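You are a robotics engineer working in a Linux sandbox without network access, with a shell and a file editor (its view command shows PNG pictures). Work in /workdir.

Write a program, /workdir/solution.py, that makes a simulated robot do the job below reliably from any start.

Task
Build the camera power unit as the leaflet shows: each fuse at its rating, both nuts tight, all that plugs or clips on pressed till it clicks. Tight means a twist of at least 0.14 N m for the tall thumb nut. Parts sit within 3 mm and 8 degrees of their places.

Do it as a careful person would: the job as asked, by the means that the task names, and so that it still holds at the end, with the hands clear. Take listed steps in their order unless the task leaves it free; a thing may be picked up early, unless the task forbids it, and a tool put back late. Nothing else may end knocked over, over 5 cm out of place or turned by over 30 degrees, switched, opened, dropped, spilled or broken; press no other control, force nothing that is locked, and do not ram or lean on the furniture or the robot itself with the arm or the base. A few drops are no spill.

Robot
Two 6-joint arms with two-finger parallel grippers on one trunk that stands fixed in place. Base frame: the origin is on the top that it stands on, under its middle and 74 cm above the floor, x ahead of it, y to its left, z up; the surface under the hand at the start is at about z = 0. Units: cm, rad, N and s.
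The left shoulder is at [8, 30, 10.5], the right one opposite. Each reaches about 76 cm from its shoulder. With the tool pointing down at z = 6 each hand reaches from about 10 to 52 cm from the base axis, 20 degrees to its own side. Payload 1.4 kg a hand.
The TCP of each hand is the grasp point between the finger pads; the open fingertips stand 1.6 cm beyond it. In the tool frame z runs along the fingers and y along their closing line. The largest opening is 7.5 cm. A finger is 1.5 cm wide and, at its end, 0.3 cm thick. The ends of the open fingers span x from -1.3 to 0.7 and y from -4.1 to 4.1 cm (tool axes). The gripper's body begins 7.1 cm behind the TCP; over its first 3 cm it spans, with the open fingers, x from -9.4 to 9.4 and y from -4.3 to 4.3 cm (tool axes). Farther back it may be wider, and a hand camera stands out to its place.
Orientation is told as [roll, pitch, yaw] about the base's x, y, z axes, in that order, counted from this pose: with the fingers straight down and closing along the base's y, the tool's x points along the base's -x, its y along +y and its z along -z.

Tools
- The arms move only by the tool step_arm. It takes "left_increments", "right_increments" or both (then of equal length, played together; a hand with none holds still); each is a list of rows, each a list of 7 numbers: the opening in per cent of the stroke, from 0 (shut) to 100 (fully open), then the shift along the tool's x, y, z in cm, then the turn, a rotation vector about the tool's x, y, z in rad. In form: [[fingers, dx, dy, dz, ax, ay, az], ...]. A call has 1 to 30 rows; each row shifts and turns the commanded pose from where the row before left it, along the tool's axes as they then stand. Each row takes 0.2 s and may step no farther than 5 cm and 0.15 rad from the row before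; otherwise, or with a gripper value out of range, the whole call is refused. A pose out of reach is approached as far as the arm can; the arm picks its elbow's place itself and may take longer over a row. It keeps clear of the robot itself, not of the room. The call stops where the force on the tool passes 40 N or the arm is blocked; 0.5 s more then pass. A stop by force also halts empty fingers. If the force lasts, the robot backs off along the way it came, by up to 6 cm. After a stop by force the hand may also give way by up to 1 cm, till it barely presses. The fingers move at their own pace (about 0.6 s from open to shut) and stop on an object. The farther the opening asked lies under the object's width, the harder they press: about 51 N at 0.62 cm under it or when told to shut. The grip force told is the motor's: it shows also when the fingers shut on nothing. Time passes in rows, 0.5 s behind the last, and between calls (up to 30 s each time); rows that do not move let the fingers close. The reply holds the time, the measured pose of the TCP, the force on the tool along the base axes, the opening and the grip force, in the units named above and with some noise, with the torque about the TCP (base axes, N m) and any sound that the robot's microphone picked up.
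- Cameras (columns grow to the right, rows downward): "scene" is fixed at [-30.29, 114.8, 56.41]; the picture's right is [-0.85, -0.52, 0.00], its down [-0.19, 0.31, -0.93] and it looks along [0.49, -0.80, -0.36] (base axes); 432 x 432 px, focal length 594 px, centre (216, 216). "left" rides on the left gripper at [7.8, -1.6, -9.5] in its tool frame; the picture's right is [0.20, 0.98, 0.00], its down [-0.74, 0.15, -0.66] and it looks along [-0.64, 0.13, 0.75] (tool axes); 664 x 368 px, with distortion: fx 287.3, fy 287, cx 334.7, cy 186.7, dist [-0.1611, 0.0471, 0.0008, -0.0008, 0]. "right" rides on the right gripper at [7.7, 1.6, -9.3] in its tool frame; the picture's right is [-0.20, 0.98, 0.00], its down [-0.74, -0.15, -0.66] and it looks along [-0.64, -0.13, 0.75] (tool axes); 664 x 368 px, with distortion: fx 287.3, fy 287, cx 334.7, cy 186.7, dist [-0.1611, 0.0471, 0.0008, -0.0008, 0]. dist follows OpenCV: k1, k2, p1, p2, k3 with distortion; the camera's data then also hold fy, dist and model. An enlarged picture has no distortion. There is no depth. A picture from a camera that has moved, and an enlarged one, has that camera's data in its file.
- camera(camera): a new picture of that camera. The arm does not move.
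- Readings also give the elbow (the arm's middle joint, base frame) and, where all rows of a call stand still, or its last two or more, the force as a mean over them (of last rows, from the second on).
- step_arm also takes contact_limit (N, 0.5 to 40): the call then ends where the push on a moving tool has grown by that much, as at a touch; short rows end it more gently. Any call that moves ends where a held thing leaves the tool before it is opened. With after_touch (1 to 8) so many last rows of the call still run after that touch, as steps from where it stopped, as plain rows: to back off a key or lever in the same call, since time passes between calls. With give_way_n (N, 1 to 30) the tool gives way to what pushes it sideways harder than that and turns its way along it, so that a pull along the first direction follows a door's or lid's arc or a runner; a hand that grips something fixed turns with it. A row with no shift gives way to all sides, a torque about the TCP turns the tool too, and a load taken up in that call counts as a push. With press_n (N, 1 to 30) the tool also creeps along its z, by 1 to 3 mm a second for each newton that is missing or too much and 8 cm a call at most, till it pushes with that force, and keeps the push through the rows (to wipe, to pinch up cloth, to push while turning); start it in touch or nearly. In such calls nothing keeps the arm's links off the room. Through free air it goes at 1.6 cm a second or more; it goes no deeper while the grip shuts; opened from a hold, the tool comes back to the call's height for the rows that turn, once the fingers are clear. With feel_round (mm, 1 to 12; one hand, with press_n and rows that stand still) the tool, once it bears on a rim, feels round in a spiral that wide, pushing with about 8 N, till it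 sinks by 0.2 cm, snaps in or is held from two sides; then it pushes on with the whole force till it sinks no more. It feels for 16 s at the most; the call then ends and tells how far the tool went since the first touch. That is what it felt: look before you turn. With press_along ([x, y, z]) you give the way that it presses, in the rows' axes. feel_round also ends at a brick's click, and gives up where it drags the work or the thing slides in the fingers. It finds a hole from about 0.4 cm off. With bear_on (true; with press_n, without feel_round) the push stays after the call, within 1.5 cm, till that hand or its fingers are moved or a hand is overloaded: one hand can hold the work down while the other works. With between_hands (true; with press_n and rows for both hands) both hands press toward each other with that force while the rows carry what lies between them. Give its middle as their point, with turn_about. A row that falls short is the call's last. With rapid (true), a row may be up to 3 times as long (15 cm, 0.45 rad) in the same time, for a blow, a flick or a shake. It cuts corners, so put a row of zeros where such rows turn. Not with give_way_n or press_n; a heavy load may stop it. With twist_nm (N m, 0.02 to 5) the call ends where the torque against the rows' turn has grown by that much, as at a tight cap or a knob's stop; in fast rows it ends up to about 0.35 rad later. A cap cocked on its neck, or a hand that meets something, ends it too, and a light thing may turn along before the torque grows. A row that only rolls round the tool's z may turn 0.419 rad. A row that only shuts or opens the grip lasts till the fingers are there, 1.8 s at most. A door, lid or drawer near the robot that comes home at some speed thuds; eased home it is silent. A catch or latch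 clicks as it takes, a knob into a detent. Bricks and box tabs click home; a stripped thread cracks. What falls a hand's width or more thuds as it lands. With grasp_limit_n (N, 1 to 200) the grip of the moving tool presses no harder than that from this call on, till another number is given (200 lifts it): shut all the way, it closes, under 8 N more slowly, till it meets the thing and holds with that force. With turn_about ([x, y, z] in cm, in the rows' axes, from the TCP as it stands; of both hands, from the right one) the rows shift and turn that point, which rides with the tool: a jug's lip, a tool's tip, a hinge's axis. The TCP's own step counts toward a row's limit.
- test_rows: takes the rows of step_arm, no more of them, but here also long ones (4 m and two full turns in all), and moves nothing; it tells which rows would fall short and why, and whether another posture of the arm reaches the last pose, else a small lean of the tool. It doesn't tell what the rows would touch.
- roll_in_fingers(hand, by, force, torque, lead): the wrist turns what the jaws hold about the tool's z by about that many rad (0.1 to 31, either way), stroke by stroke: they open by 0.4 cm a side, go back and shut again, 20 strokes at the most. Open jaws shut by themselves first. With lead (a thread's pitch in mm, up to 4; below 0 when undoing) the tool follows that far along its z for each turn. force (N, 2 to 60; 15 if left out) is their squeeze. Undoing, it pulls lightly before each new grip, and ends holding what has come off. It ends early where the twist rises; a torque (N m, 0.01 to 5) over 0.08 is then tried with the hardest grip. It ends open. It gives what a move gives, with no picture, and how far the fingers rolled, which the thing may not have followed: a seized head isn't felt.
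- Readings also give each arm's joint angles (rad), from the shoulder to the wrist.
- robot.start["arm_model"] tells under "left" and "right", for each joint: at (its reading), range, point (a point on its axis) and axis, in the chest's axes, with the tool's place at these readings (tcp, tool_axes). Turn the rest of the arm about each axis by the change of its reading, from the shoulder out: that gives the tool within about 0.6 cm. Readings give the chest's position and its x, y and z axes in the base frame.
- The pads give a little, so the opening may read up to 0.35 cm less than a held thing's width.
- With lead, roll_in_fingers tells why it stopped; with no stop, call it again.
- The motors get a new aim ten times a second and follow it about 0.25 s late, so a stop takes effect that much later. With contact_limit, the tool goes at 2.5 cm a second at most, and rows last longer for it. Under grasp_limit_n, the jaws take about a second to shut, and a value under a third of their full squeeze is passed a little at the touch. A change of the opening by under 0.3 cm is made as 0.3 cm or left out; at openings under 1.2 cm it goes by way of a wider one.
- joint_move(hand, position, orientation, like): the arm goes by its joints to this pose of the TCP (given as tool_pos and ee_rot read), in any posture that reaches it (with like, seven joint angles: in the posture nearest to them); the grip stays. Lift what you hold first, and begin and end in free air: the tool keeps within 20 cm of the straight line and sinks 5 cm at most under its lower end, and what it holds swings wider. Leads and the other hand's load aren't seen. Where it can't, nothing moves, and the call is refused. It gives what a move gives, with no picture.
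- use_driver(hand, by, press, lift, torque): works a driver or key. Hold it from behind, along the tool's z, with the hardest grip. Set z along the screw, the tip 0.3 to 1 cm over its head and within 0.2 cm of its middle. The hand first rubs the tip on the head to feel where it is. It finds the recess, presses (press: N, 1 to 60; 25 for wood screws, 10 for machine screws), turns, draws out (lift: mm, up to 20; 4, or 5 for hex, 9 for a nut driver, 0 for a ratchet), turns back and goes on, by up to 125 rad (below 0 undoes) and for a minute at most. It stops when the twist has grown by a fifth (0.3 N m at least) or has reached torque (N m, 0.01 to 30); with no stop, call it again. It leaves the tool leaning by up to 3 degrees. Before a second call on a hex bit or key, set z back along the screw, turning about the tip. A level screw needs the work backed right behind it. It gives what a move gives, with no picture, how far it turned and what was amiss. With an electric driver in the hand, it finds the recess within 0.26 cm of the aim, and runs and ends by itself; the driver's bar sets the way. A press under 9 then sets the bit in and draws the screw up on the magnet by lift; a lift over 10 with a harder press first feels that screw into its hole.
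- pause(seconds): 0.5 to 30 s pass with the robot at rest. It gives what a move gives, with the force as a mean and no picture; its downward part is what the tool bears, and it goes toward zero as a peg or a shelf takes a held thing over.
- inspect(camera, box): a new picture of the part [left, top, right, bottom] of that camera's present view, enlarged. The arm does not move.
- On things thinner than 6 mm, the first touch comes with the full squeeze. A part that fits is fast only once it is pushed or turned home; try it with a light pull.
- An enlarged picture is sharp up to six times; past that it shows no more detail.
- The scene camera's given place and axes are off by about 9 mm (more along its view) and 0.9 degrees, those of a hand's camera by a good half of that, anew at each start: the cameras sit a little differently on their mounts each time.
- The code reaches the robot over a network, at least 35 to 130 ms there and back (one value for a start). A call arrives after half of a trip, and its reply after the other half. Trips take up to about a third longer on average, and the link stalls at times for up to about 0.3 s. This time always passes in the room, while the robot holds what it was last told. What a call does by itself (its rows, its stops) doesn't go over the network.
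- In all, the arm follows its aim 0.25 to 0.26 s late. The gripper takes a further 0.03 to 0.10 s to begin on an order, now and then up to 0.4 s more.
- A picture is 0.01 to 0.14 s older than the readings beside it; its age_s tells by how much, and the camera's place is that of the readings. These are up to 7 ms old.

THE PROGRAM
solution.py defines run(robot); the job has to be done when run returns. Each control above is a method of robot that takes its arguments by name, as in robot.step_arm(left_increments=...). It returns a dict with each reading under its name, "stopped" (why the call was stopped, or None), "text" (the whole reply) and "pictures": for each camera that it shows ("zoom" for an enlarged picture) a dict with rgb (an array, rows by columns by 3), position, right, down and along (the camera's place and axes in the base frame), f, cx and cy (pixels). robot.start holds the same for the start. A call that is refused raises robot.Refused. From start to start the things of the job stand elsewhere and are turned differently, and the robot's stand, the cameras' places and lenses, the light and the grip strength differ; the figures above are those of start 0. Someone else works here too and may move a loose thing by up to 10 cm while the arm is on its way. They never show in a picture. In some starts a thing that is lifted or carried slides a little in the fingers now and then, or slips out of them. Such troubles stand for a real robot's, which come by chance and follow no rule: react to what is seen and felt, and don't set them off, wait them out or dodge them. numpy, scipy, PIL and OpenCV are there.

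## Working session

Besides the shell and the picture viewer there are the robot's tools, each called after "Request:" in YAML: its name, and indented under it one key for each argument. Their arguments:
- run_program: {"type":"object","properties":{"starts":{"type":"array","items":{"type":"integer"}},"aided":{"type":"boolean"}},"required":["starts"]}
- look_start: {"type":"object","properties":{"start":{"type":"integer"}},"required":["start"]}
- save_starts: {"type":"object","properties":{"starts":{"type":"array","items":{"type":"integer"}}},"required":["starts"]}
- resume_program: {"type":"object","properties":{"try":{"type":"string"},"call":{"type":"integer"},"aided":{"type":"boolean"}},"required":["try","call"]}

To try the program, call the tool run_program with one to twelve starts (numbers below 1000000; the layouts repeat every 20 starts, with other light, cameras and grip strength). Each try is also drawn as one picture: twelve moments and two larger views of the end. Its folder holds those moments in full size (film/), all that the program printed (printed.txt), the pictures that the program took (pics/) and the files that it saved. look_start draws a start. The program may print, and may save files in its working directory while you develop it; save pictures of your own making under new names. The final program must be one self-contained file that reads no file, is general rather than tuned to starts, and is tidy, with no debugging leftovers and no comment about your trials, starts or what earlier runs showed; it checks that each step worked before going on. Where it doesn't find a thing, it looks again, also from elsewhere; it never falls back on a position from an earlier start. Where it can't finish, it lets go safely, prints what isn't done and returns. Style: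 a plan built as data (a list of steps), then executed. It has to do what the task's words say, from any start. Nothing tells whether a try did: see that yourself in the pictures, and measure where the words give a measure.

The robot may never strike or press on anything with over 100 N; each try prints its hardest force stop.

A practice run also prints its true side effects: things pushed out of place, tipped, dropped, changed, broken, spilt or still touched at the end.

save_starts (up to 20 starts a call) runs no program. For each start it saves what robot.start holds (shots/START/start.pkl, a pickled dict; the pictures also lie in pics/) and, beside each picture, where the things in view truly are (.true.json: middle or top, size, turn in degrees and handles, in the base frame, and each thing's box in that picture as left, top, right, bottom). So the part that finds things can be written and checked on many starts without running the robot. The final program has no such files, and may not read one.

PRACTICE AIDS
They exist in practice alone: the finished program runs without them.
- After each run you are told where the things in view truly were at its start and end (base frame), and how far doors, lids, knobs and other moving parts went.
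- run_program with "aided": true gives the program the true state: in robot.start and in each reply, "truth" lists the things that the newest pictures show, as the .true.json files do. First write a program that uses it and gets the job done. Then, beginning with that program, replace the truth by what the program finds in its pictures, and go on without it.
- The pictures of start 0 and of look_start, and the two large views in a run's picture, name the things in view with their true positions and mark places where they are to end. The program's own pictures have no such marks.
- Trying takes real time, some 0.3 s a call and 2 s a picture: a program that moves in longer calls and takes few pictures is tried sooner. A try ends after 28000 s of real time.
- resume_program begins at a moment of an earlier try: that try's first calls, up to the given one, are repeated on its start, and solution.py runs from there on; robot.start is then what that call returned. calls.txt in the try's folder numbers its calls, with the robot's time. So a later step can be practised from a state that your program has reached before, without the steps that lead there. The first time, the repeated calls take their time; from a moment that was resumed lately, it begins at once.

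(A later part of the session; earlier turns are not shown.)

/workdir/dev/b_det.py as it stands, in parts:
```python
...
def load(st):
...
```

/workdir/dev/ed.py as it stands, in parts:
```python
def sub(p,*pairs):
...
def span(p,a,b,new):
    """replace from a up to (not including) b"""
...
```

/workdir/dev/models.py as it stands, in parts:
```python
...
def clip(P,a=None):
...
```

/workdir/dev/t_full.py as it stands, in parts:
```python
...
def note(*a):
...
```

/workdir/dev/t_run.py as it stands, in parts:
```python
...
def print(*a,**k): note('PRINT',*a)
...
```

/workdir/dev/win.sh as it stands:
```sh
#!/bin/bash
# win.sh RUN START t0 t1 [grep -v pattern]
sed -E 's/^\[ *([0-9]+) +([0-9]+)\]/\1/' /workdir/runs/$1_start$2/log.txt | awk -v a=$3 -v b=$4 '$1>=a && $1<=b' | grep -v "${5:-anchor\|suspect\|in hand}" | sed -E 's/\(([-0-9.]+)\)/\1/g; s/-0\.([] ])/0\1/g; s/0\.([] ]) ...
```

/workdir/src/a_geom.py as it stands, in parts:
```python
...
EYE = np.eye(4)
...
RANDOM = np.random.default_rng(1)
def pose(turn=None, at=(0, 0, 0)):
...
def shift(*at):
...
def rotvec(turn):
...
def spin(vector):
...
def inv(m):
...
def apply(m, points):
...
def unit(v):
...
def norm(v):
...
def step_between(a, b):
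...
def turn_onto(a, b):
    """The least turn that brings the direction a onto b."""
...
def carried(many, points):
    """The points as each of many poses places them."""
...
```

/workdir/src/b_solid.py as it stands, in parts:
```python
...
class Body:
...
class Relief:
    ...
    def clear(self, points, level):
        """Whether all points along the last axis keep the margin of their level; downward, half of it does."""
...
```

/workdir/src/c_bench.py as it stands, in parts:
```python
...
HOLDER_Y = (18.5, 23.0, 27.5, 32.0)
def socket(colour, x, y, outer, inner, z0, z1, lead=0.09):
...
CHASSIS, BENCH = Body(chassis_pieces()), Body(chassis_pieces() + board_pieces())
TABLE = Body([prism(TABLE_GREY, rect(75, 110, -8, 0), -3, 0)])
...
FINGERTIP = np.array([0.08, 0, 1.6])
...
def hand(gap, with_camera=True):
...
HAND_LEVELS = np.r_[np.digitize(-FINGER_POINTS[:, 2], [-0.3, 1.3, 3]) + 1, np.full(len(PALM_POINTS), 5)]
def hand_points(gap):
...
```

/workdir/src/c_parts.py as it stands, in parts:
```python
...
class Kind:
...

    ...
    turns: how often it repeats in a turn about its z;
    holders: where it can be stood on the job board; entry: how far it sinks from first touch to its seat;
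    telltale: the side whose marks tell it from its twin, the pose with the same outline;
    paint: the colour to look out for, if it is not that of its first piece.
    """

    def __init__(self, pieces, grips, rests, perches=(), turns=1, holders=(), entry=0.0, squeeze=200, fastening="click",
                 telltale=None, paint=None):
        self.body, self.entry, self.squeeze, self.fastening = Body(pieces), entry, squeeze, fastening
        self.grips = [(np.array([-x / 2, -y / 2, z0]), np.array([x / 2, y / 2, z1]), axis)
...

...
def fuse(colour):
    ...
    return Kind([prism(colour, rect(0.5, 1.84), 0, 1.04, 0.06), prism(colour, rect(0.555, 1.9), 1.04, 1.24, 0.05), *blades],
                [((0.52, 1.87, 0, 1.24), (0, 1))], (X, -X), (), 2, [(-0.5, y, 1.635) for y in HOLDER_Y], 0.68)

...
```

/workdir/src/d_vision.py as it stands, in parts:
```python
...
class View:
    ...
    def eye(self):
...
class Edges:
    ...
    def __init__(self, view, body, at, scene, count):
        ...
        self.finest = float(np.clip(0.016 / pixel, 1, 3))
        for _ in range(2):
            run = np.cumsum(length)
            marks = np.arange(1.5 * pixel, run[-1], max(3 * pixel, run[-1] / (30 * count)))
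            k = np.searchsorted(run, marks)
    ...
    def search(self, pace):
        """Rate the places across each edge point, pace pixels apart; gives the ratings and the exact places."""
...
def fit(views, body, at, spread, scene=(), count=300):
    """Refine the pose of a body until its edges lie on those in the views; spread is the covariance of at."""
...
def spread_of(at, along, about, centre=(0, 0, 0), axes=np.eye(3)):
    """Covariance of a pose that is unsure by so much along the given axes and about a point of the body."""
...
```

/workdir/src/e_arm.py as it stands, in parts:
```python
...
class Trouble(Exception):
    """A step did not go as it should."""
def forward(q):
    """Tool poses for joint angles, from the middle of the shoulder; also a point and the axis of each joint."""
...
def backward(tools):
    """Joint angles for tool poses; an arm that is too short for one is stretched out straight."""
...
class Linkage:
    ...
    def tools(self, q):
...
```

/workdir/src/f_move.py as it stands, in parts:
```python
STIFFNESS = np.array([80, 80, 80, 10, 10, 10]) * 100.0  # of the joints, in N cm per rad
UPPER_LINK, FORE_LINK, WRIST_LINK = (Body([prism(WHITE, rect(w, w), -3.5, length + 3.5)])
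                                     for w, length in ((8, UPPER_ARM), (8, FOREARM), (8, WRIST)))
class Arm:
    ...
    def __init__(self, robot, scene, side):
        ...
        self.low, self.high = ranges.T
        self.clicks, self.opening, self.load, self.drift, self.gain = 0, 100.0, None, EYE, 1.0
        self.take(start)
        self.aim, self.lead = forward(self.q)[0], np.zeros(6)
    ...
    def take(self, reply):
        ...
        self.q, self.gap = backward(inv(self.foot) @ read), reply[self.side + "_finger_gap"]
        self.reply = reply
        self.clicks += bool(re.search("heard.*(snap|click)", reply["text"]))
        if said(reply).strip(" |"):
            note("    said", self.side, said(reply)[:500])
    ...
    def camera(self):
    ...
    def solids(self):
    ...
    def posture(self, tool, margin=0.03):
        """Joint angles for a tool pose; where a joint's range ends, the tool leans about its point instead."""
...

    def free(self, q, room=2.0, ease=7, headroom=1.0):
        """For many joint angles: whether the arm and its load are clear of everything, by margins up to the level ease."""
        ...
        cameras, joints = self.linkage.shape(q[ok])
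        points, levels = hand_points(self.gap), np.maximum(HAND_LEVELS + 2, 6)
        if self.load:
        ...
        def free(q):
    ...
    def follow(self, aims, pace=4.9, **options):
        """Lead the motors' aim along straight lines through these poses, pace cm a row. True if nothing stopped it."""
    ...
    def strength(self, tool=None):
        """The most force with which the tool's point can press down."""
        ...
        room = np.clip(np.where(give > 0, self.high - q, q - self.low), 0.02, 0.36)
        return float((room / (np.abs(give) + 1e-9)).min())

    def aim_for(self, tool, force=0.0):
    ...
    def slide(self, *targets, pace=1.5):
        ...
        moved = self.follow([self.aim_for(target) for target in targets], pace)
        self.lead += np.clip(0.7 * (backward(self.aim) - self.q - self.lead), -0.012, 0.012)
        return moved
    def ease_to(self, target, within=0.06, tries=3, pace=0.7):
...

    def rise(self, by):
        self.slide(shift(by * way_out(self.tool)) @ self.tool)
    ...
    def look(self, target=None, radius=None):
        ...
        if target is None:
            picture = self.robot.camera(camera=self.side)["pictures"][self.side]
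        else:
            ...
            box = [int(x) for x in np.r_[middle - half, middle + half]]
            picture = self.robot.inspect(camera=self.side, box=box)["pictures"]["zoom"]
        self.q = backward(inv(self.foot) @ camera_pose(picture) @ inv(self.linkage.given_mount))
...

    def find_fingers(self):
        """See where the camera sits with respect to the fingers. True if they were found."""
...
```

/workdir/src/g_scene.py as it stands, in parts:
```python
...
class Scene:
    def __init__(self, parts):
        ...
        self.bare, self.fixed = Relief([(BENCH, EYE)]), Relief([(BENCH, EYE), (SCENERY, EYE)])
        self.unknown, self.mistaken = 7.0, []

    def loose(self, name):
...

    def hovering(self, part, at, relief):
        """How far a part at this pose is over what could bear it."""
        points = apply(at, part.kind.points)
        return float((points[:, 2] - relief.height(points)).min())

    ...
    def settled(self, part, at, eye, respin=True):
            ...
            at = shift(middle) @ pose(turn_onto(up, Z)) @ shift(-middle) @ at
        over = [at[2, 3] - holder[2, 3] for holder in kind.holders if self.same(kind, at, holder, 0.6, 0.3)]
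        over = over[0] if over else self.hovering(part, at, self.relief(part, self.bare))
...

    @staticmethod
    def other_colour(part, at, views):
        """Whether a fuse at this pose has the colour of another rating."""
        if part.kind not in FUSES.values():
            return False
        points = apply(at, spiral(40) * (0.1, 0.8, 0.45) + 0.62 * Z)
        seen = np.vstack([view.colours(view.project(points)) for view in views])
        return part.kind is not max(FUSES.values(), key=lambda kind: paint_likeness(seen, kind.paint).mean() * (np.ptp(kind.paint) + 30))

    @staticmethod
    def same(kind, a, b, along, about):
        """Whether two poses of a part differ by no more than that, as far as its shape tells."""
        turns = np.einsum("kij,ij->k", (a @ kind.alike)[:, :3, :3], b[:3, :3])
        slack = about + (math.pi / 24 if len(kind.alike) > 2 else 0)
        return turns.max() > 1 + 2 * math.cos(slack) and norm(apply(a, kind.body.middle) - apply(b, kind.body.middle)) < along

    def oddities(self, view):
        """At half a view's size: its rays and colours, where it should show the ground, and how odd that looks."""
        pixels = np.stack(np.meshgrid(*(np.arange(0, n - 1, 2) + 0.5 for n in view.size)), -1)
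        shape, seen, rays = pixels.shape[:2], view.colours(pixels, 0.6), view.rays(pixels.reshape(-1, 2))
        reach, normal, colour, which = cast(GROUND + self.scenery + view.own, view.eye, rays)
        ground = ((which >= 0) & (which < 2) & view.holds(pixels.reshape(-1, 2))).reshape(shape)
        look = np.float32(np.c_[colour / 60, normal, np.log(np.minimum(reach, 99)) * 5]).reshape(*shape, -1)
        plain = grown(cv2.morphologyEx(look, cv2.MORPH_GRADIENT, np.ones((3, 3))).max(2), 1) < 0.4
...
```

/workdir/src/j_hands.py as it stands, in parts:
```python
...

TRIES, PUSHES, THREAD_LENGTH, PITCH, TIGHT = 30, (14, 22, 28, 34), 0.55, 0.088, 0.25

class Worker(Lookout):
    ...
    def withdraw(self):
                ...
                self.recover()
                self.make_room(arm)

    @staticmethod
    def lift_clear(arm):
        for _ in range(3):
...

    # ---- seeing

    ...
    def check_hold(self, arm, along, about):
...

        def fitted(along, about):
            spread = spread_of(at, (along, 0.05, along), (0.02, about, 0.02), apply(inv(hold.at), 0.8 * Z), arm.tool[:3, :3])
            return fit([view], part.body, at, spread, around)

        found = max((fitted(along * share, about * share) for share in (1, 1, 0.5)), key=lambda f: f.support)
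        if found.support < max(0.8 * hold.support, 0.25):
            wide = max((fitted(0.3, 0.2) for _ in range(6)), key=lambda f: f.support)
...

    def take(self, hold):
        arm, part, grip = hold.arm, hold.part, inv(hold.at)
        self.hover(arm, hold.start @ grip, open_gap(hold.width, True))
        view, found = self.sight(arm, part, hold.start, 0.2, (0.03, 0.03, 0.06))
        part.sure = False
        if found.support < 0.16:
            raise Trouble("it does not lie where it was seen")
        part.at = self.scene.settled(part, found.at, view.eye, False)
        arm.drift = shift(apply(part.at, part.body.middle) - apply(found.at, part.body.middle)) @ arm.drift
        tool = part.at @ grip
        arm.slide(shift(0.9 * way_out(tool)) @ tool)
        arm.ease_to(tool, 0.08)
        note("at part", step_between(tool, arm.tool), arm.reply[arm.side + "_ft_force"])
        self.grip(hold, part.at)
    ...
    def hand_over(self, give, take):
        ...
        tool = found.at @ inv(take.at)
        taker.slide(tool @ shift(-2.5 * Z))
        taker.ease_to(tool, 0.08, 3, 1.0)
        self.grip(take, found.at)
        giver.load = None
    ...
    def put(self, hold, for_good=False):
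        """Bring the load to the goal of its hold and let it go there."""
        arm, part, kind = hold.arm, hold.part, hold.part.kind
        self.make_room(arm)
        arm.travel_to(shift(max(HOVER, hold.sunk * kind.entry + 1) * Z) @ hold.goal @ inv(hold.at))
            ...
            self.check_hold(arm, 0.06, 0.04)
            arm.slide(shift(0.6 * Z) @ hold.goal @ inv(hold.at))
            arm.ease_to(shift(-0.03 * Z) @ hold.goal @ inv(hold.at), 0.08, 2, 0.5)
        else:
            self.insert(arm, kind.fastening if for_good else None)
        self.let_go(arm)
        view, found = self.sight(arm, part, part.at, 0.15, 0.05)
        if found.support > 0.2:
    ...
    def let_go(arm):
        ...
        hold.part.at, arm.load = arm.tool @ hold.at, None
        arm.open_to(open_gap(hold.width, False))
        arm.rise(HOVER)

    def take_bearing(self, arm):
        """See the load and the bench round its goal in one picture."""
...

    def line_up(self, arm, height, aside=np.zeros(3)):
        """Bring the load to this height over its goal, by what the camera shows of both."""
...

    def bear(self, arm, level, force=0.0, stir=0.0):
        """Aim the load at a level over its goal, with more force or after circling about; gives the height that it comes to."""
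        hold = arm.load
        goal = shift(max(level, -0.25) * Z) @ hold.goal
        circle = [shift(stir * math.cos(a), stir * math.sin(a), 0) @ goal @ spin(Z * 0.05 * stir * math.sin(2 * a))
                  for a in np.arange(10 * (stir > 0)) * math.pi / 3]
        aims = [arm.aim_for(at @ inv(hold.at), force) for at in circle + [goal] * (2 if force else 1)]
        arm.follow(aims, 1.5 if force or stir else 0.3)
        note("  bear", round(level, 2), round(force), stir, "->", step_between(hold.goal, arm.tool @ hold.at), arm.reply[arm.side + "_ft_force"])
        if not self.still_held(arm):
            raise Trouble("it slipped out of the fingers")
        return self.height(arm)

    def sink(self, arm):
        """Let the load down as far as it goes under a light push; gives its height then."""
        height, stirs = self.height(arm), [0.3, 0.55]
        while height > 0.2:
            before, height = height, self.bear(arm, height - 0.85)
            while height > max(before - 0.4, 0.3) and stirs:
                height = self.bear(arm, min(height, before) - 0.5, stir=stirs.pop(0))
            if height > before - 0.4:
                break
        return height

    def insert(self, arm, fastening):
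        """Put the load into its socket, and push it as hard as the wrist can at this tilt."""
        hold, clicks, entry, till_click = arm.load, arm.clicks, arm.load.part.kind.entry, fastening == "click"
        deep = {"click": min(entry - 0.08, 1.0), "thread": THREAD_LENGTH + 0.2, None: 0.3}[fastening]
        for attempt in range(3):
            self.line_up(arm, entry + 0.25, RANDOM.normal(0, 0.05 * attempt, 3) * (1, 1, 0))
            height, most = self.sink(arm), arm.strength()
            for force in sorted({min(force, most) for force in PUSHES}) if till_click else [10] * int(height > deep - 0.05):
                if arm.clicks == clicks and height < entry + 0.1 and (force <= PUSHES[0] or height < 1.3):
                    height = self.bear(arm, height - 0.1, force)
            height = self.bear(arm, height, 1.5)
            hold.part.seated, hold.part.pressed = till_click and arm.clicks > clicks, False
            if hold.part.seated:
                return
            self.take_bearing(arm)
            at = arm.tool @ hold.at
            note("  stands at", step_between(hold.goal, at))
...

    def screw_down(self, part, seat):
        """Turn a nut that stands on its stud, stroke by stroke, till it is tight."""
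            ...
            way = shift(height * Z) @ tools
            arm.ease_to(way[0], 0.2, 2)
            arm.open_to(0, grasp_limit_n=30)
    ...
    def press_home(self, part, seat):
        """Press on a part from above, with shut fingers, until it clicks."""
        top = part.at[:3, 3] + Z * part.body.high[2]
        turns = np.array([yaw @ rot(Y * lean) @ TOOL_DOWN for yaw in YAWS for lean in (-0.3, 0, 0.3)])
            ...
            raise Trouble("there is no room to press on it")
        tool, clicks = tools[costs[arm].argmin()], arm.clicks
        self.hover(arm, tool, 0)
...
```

Request:
run_program:
  starts: [3,4]

```text
start 3: the program ran to its end; ended at 695 s after 486 calls; force stops 0; side effects: none; picture: runs/025_start3/film.png
truly, at the start (base frame, cm): supply module middle [53.4, 26.7, 2.2], turned -172.0 degrees; standby block battery middle [45.5, -22.0, 3.5], turned -90.0 degrees; purple blade fuse middle [26.3, 19.0, 1.2], turned -45.0 degrees; terminal block middle [13.3, 13.9, 0.6], turned 120.0 degrees; red blade fuse middle [37.4, 36.8, 0.3], turned -177.0 degrees; terminal block middle [18.5, 12.8, 0.6], turned 155.0 degrees; grey blade fuse middle [36.0, 16.5, 1.9], turned -90.0 degrees; terminal block middle [38.4, 22.0, 1.5], turned 101.0 degrees; orange blade fuse middle [27.7, 25.0, 1.2], turned -24.0 degrees; terminal block middle [48.5, 3.9, 1.5], turned 154.0 degrees; fuse guard middle [42.4, -37.8, 1.6], turned -161.0 degrees; plug-in relay middle [35.5, -20.5, 3.0], turned -90.0 degrees; round buzzer middle [42.2, -32.0, 1.9], turned -112.0 degrees; tamper contact middle [29.7, -44.0, 0.6], turned -25.0 degrees; tall thumb nut middle [49.0, 15.0, 2.9], turned -90.0 degrees; tall thumb nut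 middle [41.6, 15.9, 1.8], turned 28.0 degrees
truly, at the end (base frame, cm): supply module middle [53.4, 26.7, 2.2], turned -172.0 degrees; standby block battery middle [45.5, -22.0, 3.5], turned -90.0 degrees; purple blade fuse middle [26.3, 19.0, 1.2], turned -45.0 degrees; terminal block middle [13.3, 13.9, 0.6], turned 120.0 degrees; red blade fuse middle [37.4, 36.8, 0.3], turned -177.0 degrees; terminal block middle [18.5, 12.8, 0.6], turned 155.0 degrees; terminal block middle [38.4, 22.0, 1.5], turned 101.0 degrees; orange blade fuse middle [27.7, 25.0, 1.2], turned -24.0 degrees; terminal block middle [48.5, 3.9, 1.5], turned 154.0 degrees; fuse guard middle [42.4, -37.8, 1.6], turned -161.0 degrees; plug-in relay middle [35.5, -20.5, 3.0], turned -90.0 degrees; tall thumb nut middle [49.0, 15.0, 2.9], turned -90.0 degrees; tall thumb nut middle [41.6, 15.9, 1.8], turned 28.0 degrees; power unit chassis middle [36.5, -2.0, 2.1], turned -90.0 degrees; blue job board middle [39.0, -2.0, 1.1], turned -90.0 degrees; power unit leaflet middle [63.3, -2.0, 13.3], turned -90.0 degrees

start 4: the program ran to its end; ended at 715 s after 484 calls; force stops 0; side effects: none; picture: runs/025_start4/film.png
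truly, at the start (base frame, cm): supply module middle [48.1, 23.0, 2.3], turned -178.0 degrees; standby block battery middle [45.5, -22.0, 3.5], turned -90.0 degrees; purple blade fuse middle [36.0, 21.0, 1.9], turned -90.0 degrees; terminal block middle [20.0, 6.3, 0.6], turned -133.0 degrees; red blade fuse middle [36.9, 32.4, 1.2], turned -82.0 degrees; terminal block middle [18.5, 10.9, 0.6], turned -7.0 degrees; grey blade fuse middle [32.5, 13.3, 1.2], turned 158.0 degrees; terminal block middle [24.4, 23.8, 0.9], turned 81.0 degrees; orange blade fuse middle [36.0, 25.5, 1.9], turned -90.0 degrees; terminal block middle [46.1, 16.0, 1.5], turned -27.0 degrees; fuse guard middle [29.0, -27.5, 2.4], turned -90.0 degrees; plug-in relay middle [31.2, -18.3, 2.0], turned -85.0 degrees; round buzzer middle [41.6, -30.3, 1.9], turned 35.0 degrees; tamper contact middle [41.7, -43.8, 0.6], turned -93.0 degrees; tall thumb nut middle [49.8, 6.4, 1.8], turned 13.0 degrees; tall thumb nut middle [39.4, 17.7, 1.8], turned -87.0 degrees
truly, at the end (base frame, cm): supply module middle [48.1, 23.0, 2.3], turned -178.0 degrees; standby block battery middle [45.5, -22.0, 3.5], turned -90.0 degrees; purple blade fuse middle [36.0, 21.0, 1.9], turned -90.0 degrees; terminal block middle [20.0, 6.3, 0.6], turned -133.0 degrees; red blade fuse middle [36.9, 32.4, 1.2], turned -82.0 degrees; terminal block middle [18.5, 10.9, 0.6], turned -7.0 degrees; grey blade fuse middle [32.5, 13.3, 1.2], turned 158.0 degrees; terminal block middle [24.4, 23.8, 0.9], turned 81.0 degrees; orange blade fuse middle [36.0, 25.5, 1.9], turned -90.0 degrees; terminal block middle [46.1, 16.0, 1.5], turned -27.0 degrees; fuse guard middle [29.0, -27.5, 2.4], turned -90.0 degrees; plug-in relay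 middle [31.2, -18.3, 2.0], turned -85.0 degrees; tamper contact middle [41.7, -43.8, 0.6], turned -93.0 degrees; tall thumb nut middle [49.8, 6.4, 1.8], turned 13.0 degrees; tall thumb nut middle [39.4, 17.7, 1.8], turned -87.0 degrees; battery clip middle [51.3, -32.8, 2.1], turned 146.0 degrees
```

```bash
cd /workdir; for s in 3 4; do W=170 dev/win.sh 025 $s 0 900 "anchor\|chassis\|fingers" | cut -d' ' -f2-; done
```

```text
('left', 'old') pre [.03 .03 .07] end [.1 .06 .19] lat [.03 .06 .07 .09 .09 .13 .23]
('left', 'glide3') pre [.05 .06 .12] end [.07 .06 .15] lat [.02 .08 .09 .09 .09 .1 .12]
('left', 'slow') pre [.09 .04 .13] end [.07 .05 .14] lat [.04 .04 .05 .08 .09 .1 .16]
('left', 'dith6') pre [.09 .07 .08] end [.1 .06 .05] lat [.03 .05 .05 .06 .08 .14 .23]
('left', 'dith12') pre [.08 .07 .09] end [.05 .12 .1] lat [.03 .06 .07 .09 .12 .2 .21]
('left', 'dith4') pre [.11 .07 .05] end [.1 .07 .1] lat [.01 .05 .06 .13 .14 .15 .21]
('right', 'old') pre [.1 .05 .14] end [.1 .04 .15] lat [.02 .04 .1 .1 .1 .15 .16]
('right', 'glide3') pre [.05 .03 .12] end [.05 .03 .17] lat [.01 .02 .04 .05 .06 .08 .1]
('right', 'slow') pre [.08 .05 .15] end [.06 .04 .13] lat [.04 .05 .05 .06 .08 .1 .12]
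('right', 'dith6') pre [.06 .06 .05] end [.1 .03 .09] lat [.05 .06 .1 .1 .11 .14 .16]
('right', 'dith12') pre [.06 .07 .13] end [.08 .09 .08] lat [.06 .08 .09 .09 .1 .11 .24]
('right', 'dith4') pre [.07 .07 .1] end [.11 .04 .14] lat [.03 .05 .08 .11 .13 .16 .21]
('left', 'old') pre [.06 .06 .1] end [.05 .05 .17] lat [.05 .05 .06 .08 .08 .08 .09]
('left', 'glide3') pre [.04 .04 .12] end [.04 .05 .1] lat [.01 .01 .02 .06 .07 .08 .09]
('left', 'slow') pre [.05 .05 .14] end [.07 .06 .12] lat [.03 .04 .07 .08 .09 .13 .15]
('left', 'dith6') pre [.05 .04 .05] end [.07 .06 .1] lat [.02 .04 .04 .06 .12 .14 .15]
('left', 'dith12') pre [.09 .06 .06] end [.05 .04 .04] lat [.02 .04 .05 .06 .06 .08 .1]
('left', 'dith4') pre [.07 .05 .1] end [.07 .05 .07] lat [.05 .06 .07 .08 .08 .11 .13]
('right', 'old') pre [.06 .05 .11] end [.08 .04 .23] lat [.02 .02 .06 .07 .1 .1 .16]
('right', 'glide3') pre [.04 .02 .12] end [.07 .04 .15] lat [.02 .06 .06 .09 .09 .09 .1]
('right', 'slow') pre [.05 .03 .14] end [.06 .04 .07] lat [.01 .03 .04 .06 .07 .09 .13]
('right', 'dith6') pre [.08 .06 .08] end [.03 .06 .1] lat [.01 .02 .04 .06 .07 .08 .13]
('right', 'dith12') pre [.06 .06 .07] end [.05 .06 .07] lat [.05 .05 .05 .07 .08 .09 .12]
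('right', 'dith4') pre [.06 .06 .07] end [.07 .04 .13] lat [.05 .06 .07 .08 .08 .09 .12]
```

```bash
cd /workdir
cat dev/ed.py; cd dev; cat > e1.py <<'E'
from ed import *
# ---- arm
sub('f_move','''        self.clicks, self.opening, self.load, self.drift, self.gain = 0, 100.0, None, EYE, 1.0
''','''        self.opening, self.load, self.drift, self.gain = 100.0, None, EYE, 1.0
''')
sub('f_move','''        self.reply = reply
        self.clicks += bool(re.search("heard.*(snap|click)", reply["text"]))
        if said''','''        self.reply = self.scene.listen(reply)
        if said''')
sub('f_move','''    def free(self, q, room=2.0, ease=7, headroom=1.0):''','''    def free(self, q, room=2.0, ease=7, headroom=1.0, gap=None):''')
sub('f_move','''hand_points(self.gap), np.maximum''','''hand_points(self.gap if gap is None else gap), np.maximum''')
sub('f_move','''        return float((room / (np.abs(give) + 1e-9)).min())
''','''        lag = norm((forward(q + 1e-3 * give)[0] - forward(q)[0])[:3, 3]) * 1e3
        return min(float((room / (np.abs(give) + 1e-9)).min()), MOST_LAG / lag)
''')
sub('f_move','''UPPER_LINK, FORE_LINK, WRIST_LINK =''','''MOST_LAG = 11.5  # cm that the tool may trail its aim before the arm counts as blocked
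UPPER_LINK, FORE_LINK, WRIST_LINK =''')
span('f_move','        self.lead += np.clip(0.7 * (backward','    def rise(','''        self.lead += np.clip(0.6 * (backward(self.aim) - self.q - self.lead), -0.012, 0.012)
        return moved

    def glide(self, target, way=Z, start=1.2, stop=0.0):
        """Come to a target from one side in small steps, so that the joints' friction stays the same and is made up for."""
        for left in np.linspace(start, stop, round((start - stop) / 0.3) + 1):
            self.slide(shift(left * way) @ target, pace=1.5 if left == start else 0.4)

''')
sub('f_move','''            picture = self.robot.camera(camera=self.side)["pictures"][self.side]''','''            picture = self.scene.listen(self.robot.camera(camera=self.side))["pictures"][self.side]''')
sub('f_move','''            picture = self.robot.inspect(camera=self.side, box=box)["pictures"]["zoom"]''','''            picture = self.scene.listen(self.robot.inspect(camera=self.side, box=box))["pictures"]["zoom"]''')
sub('f_move','''    def find_fingers(self):''','''    def anchor_under_load(self, expected):
        """The joints give more than they read while the tool presses: see where it is, starting from an expected pose."""
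        self.drift = expected @ inv(self.linkage.tools(self.q))
        view, spread = self.look(), spread_of(EYE, (0.3, 0.3, 0.45), 0.025, apply(expected, self.point))
        around = [(TABLE, EYE), *self.scene.solids(), *self.carried()]
        found = max((fit([view], BENCH, EYE, spread * share, around) for share in (1, 0.1)), key=lambda f: f.support)
        if found.support > 0.25:
            self.drift = inv(found.at) @ self.drift

    def find_fingers(self):''')
# ---- scene
sub('g_scene','''        self.unknown, self.mistaken = 7.0, []
''','''        self.unknown, self.mistaken, self.clicks = 7.0, [], 0

    def listen(self, reply):
        """Count the clicks that the robot hears."""
        self.clicks += bool(re.search("heard.*(snap|click)", reply["text"]))
        return reply
''')
sub('g_scene','''    def hovering(self, part, at, relief):
        """How far a part at this pose is over what could bear it."""
        points = apply(at, part.kind.points)
''','''    @staticmethod
    def hovering(part, at, relief):
        """How far a part at this pose is over what could bear it."""
        points = apply(at, part.kind.points)
        points -= 0.2 * unit((points - apply(at, part.body.middle)) * (1, 1, 0) + 1e-9)
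''')
span('g_scene','        over = [at[2, 3] - holder[2, 3] for holder','    @staticmethod\n    def other_colour','''        sight, relief = (eye - middle) / max(eye[2] - middle[2], 1), self.relief(part, self.bare)
        tried = [shift(up * sight) @ at for up in sorted(np.arange(-0.8, 0.81, 0.1) / norm(sight), key=abs)]
        for other in tried:
            over = [other[2, 3] - holder[2, 3] for holder in kind.holders if self.same(kind, other, holder, 0.4, 0.3)]
            over = over[0] if over else self.hovering(part, other, relief)
            if abs(over) < 0.11:
                return shift(-over * sight) @ other
        return at

''')
# ---- parts
sub('c_parts','''[((0.52, 1.87, 0, 1.24), (0, 1))], (X, -X), (), 2, [(-0.5, y, 1.635) for y in HOLDER_Y], 0.68)''','''[((0.52, 1.87, 0, 1.24), (0, 1)), ((0.3, 1.4, -0.68, 1.24), (2,))], (X, -X), (-Z, Y, -Y), 2,
                [(-0.5, y, 1.635) for y in HOLDER_Y], 0.68)''')
# ---- hands
span('j_hands','    @staticmethod\n    def lift_clear','    # ---- seeing','''    @staticmethod
    def lift_clear(arm, gap=None):
        """Lift a hand till it is clear of everything, also with the fingers at another gap."""
        for _ in range(3):
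            if not all(arm.free(arm.posture(arm.tool)[None], 0.0, 5, 0.3, some)[0] for some in (None, gap)):
                arm.rise(1.5)

    def shove(self, part):
        """Move a part that lies too cramped to be gripped."""
        arm, tool, way = plan_shove(self.arms, part)
        self.hover(arm, shift(Z * np.ptp(apply(part.at, part.body.corners)[:, 2])) @ tool, 0)
        view, found = self.sight(arm, part, part.at, 0.15, 0.03)
        part.sure = False
        if found.support < 0.16:
            raise Trouble("it does not lie where it was seen")
        tool = shift((apply(self.scene.settled(part, found.at, view.eye), part.body.middle) - part.middle) * (1, 1, 0)) @ tool
        arm.glide(tool)
        part.at = shift(way * (1 - 0.3 / norm(way))) @ part.at
        arm.follow([arm.aim_for(shift(share * way) @ tool) for share in (0.25, 0.5, 0.75, 1)], 0.3, contact_limit=15)
        note("shoved", step_between(shift(way) @ tool, arm.tool), arm.reply[arm.side + "_ft_force"])
        arm.slide(shift(-0.2 * unit(way) + 0.2 * Z) @ arm.tool, shift(HOVER * Z) @ arm.tool)

''')
span('j_hands','        def fitted(along, about):','        found = max((fitted(along','''        def fitted(along, about):
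            spread = spread_of(at, (along, 0.05, min(along, 0.02 + along ** 2)), (0.02, about, 0.02), apply(inv(hold.at), 0.8 * Z),
                               arm.tool[:3, :3] @ turn_onto(Z, -TO_CAMERA))
            return fit([view], part.body, at, spread, around)

''')
sub('j_hands','''        self.make_room(arm)
        arm.open_to(gap)
''','''        self.make_room(arm)
        self.lift_clear(arm, gap)
        arm.open_to(gap)
''')
span('j_hands','    def take(self, hold):','        note("at part"','''    def take(self, hold):
        arm, part, grip = hold.arm, hold.part, inv(hold.at)
        roomy = self.scene.relief(part).clear(apply(hold.start @ grip, hand_points(open_gap(hold.width, True))), HAND_LEVELS)
        self.hover(arm, hold.start @ grip, open_gap(hold.width, roomy))
        view, found = self.sight(arm, part, hold.start, 0.15, (0.03, 0.03, 0.06))
        part.sure = False
        if found.support < 0.16:
            raise Trouble("it does not lie where it was seen")
        part.at = self.scene.settled(part, found.at, view.eye, False)
        tool = part.at @ grip
        arm.glide(tool, way_out(tool), stop=-0.1)
''')
sub('j_hands','''        taker.slide(tool @ shift(-2.5 * Z))
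        taker.ease_to(tool, 0.08, 3, 1.0)
''','''        taker.slide(tool @ shift(-2.5 * Z))
        taker.glide(tool, -tool[:3, 2], 0.9)
''')
sub('j_hands','''            arm.slide(shift(0.6 * Z) @ hold.goal @ inv(hold.at))
            arm.ease_to(shift(-0.03 * Z) @ hold.goal @ inv(hold.at), 0.08, 2, 0.5)
        else:
            self.insert(arm, kind.fastening if for_good else None)
        self.let_go(arm)
''','''            arm.glide(hold.goal @ inv(hold.at), Z, 0.8, -0.1)
        else:
            self.insert(arm, kind.fastening if for_good else None)
        self.let_go(arm)
        part.seated, part.pressed = for_good and kind.fastening == "click" and self.scene.clicks > clicks, False
''')
sub('j_hands','''        arm, part, kind = hold.arm, hold.part, hold.part.kind
        self.make_room(arm)''','''        arm, part, kind, clicks = hold.arm, hold.part, hold.part.kind, self.scene.clicks
        self.make_room(arm)''')
sub('j_hands','''        arm.open_to(open_gap(hold.width, False))
        arm.rise(HOVER)
''','''        arm.open_to(open_gap(hold.width, False))
        depth = apply(hold.part.at, hold.part.body.corners)[:, 2].max() - apply(arm.tool, FINGERTIP)[2]
        arm.rise(np.clip(depth + 1, HOVER, 4.5))
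''')
span('j_hands','    def line_up(self','    @staticmethod\n    def height','''    def line_up(self, arm, height, aside):
        """Let the load down to this height over its goal, by what the camera shows of both."""
        hold = arm.load
        for start, stop in ((1.2, 1.2), (0.9, 0.6), (0.3, 0.0)):
            arm.glide(shift(aside + height * Z) @ hold.goal @ inv(hold.at), Z, start, stop)
            if stop:
                found = self.take_bearing(arm)
                note("line up", round(found.support, 2), found.count, apply(found.at, hold.goal[:3, 3]) - hold.goal[:3, 3])
        note("lined up", step_between(hold.goal, arm.tool @ hold.at) - np.r_[height * Z, 0, 0, 0])

''')
span('j_hands','    def bear(self','    def screw_down','''    def bear(self, arm, level, force=0.0, stir=0.0):
        """Aim the load at a level over its goal, with more force or after circling about; gives the height that it comes to."""
        hold = arm.load
        goal = shift(max(level, -0.25) * Z) @ hold.goal
        circle = [shift(stir * math.cos(a), stir * math.sin(a), 0) @ goal @ spin(Z * 0.05 * stir * math.sin(2 * a))
                  for a in np.arange(10 * (stir > 0)) * math.pi / 3]
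        arm.follow([arm.aim_for(at @ inv(hold.at), force) for at in circle + [goal]], 1.5 if force or stir else 0.3)
        note("  bear", round(level, 2), round(force), stir, "->", step_between(hold.goal, arm.tool @ hold.at), arm.reply[arm.side + "_ft_force"])
        if not self.still_held(arm):
            raise Trouble("it slipped out of the fingers")
        return self.height(arm)

    def sink(self, arm, rest):
        """Let the load down under a light push, if it will go to the height where it should rest."""
        height, stirs = self.height(arm), [0.3, 0.55]
        while True:
            before, height = height, self.bear(arm, max(height - 0.85, rest - 0.4))
            while height > max(before - 0.4, rest + 0.25) and stirs:
                height = self.bear(arm, min(height, before) - 0.5, stir=stirs.pop(0))
            if height > before - 0.4 or height < rest + 0.2:
                return

    def has_entered(self, arm, rest):
        """Whether the load stands in its socket, at about this height.

        A picture tells poorly how far off a thing is, so the test is whether the line of sight through the load's foot
        meets the socket. A load that bears on the rim instead shows by that how it sits in the hand.
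        """
        hold, entry = arm.load, arm.load.part.kind.entry
        self.take_bearing(arm)
        at = arm.tool @ hold.at
        sight, off = unit(arm.camera[:3, 3] - at[:3, 3]), at[:3, 3] - hold.goal[:3, 3]
        misses = off - np.linspace(max(rest - 0.15, -0.1), min(rest + 0.25, entry - 0.1), 8)[:, None] * Z
        along = np.clip(misses @ sight, -0.35, 0.35)
        miss = np.linalg.norm(misses - along[:, None] * sight, axis=1).min()
        note("  stands at", step_between(hold.goal, at), "miss", round(miss, 2), "sight", sight, "rest", rest)
        if miss < (0.11 if entry - rest < 0.4 else 0.25) and self.scene.same(hold.part.kind, at, hold.goal, 9, 0.15):
            return True
        if abs(off[2] - entry) < 0.35:
            hold.at = inv(arm.tool) @ shift(np.clip(0.7 * (entry - off[2]) / max(sight[2], 0.3), -0.3, 0.3) * sight) @ at
        return False

    def push(self, arm, tool, foot):
        """Press straight down along the upright through a tool pose, ever harder and rocking about a foot, until there is a click."""
        clicks, unloaded, most, point = self.scene.clicks, arm.drift, arm.strength(), apply(tool, arm.point)
        for force, rock in dict.fromkeys((min(force, most), rock) for force, rock in PUSHES):
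            before = arm.tool
            level = shift(Z * (apply(before, arm.point) - point)[2])
            tilts = [spin(rock * (X * math.cos(a) + Y * math.sin(a))) for a in np.arange(12 * (rock > 0)) * math.pi / 5]
            aims = [arm.aim_for(level @ shift(foot) @ tilt @ shift(-foot) @ tool, force) for tilt in tilts + [EYE]]
            if not arm.follow(aims + aims[-1:], 1.5):
                return arm.reset_drift(unloaded)
            if self.scene.clicks == clicks:
                arm.anchor_under_load(before)
            off = apply(arm.tool, arm.point) - point
            note("  pushed", round(force), rock, off, rotvec(arm.tool[:3, :3] @ tool[:3, :3].T), arm.reply[arm.side + "_ft_force"])
            if self.scene.clicks > clicks or norm(off[:2]) > 0.45 or off[2] < -0.5:
                break
        arm.drift = unloaded
        arm.follow([arm.aim_for(shift(Z * (self.scene.clicks == clicks) * max(off[2], 0)) @ tool, 1.0)] * 2, 1.5)

    def insert(self, arm, fastening):
        """Put the load into its socket, and push it in as hard as the arm can with this hold."""
        hold, kind, clicks, pushes = arm.load, arm.load.part.kind, self.scene.clicks, 0
        rest = {"click": kind.rest, "thread": THREAD_LENGTH, None: 0.0}[fastening]
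        for attempt in range(6):
            self.line_up(arm, kind.entry + 0.15, RANDOM.normal(0, 0.02 * attempt, 3) * (1, 1, 0))
            self.sink(arm, rest)
            entered = self.has_entered(arm, rest)
            if entered and fastening == "click":
                self.push(arm, hold.goal @ inv(hold.at), hold.goal[:3, 3])
                pushes += 1
                if self.scene.clicks > clicks:
                    return
                entered = any(self.has_entered(arm, height) for height in (rest, 0.1)) and (pushes > 1 or arm.strength() < 28)
            if entered:
                self.bear(arm, self.height(arm), 1.0)
                return
            arm.follow([arm.aim_for(shift((kind.entry + 0.8) * Z) @ hold.goal @ inv(hold.at))], 0.5)
            if fastening == "click" and self.height(arm) < kind.entry - 0.1:
                self.bear(arm, self.height(arm), 1.0)
                return
        raise Trouble("it does not go in")

''')
sub('j_hands','''                return arm.reset_drift(unloaded)
''','''                arm.drift = unloaded
                return
''')
sub('j_hands','arm.ease_to(way[0], 0.2, 2)','''for _ in range(2):
                if arm.slide(way[0], pace=0.7) and norm(apply(arm.tool, FINGERTIP) - apply(way[0], FINGERTIP)) < 0.25:
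                    break''')
span('j_hands','        tool, clicks = tools[costs[arm].argmin()], arm.clicks',None,'''        tool, clicks = tools[costs[arm].argmin()], self.scene.clicks
        self.hover(arm, tool, 0)
        arm.glide(tool, Z, 1.2, 0.3)
        arm.follow([arm.aim_for(shift(-0.35 * Z) @ tool)], 0.3)
        part.pressed, part.sure = True, False
        self.push(arm, shift(Z * (seat - part.at)[2, 3]) @ tool, seat[:3, 3])
        arm.rise(HOVER)
        view, found = self.sight(arm, part, seat, 0.15, 0.05)
        note("pressed home", self.scene.clicks > clicks, step_between(seat, found.at))
        if self.scene.clicks == clicks and (found.support < 0.25 or not self.scene.same(part.kind, found.at, seat, 0.1, 0.04)):
            raise Trouble("it does not click")
''')
sub('j_hands','top = part.at[:3, 3] + Z * part.body.high[2]','top = seat[:3, 3] + Z * (part.body.high[2] + (part.at - seat)[2, 3])')
sub('j_hands','TRIES, PUSHES, THREAD_LENGTH, PITCH, TIGHT = 30, (14, 22, 28, 34), 0.55, 0.088, 0.25','''TRIES, THREAD_LENGTH, PITCH, TIGHT = 30, 0.55, 0.088, 0.25
PUSHES = ((9, 0), (16, 0), (22, 0), (26, 0), (30, 0), (30, 0.05), (34, 0), (34, 0.04))  # N, and rad of rocking''')
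sub('c_parts','''entry: how far it sinks from first touch to its seat;''','''entry: how far it sinks from first touch to its seat;
    rest: how much of that takes a firm push;''')
sub('c_parts','''entry=0.0, squeeze=200, fastening="click",
                 telltale=None, paint=None):
        self.body, self.entry, self.squeeze, self.fastening = Body(pieces), entry, squeeze, fastening''','''entry=0.0, rest=0.0, squeeze=200,
                 fastening="click", telltale=None, paint=None):
        self.body, self.entry, self.rest, self.squeeze, self.fastening = Body(pieces), entry, rest, squeeze, fastening''')
E
cat ../runs/023_start2*/log.txt | awk '/=====/{n=$0; sub(/.*===== /,"",n); sub(/ call.*/,"",n)} /bear/{if($0~/ 14 0.0/ && p!=""){print n"|"p}; p=$0; sub(/.*-> \[ */,"",p)}' | python3 -c "
import sys,collections,numpy as np
D=collections.defaultdict(list)
for l in sys.stdin:
    n,r=l.split('|');D[n.split(' A ')[-1]].append(float(r.split()[2]))
for k,v in D.items(): print(k,np.percentile(v,(10,25,50,75,90)).round(2),len(v))"
```

```text
def sub(p,*pairs):
    p='/workdir/'+(p if '/' in p else 'src/'+p);s=open(p).read()
    for a,b in zip(pairs[::2],pairs[1::2]):
        assert s.count(a)==1,(p,a,s.count(a))
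        s=s.replace(a,b)
    open(p,'w').write(s)
def span(p,a,b,new):
    """replace from a up to (not including) b"""
    p='/workdir/'+(p if '/' in p else 'src/'+p);s=open(p).read()
    assert s.count(a)==1,(p,a,s.count(a))
    i=s.index(a);j=s.index(b,i+1) if b else len(s)
    open(p,'w').write(s[:i]+new+s[j:])
relay [0.3  0.34 0.4  0.45 0.48] 8
buzzer [0.01 0.03 0.13 0.3  0.46] 8
tamper contact [0.06 0.08 0.1  0.16 0.18] 7
fuse [0.3  0.42 0.55 0.64 0.69] 37
fuse guard [0.01 0.06 0.11 0.52 0.77] 10
terminal block [0.03 0.07 0.12 0.15 0.2 ] 24
battery clip [0.11 0.13 0.19 0.21 0.24] 5
```

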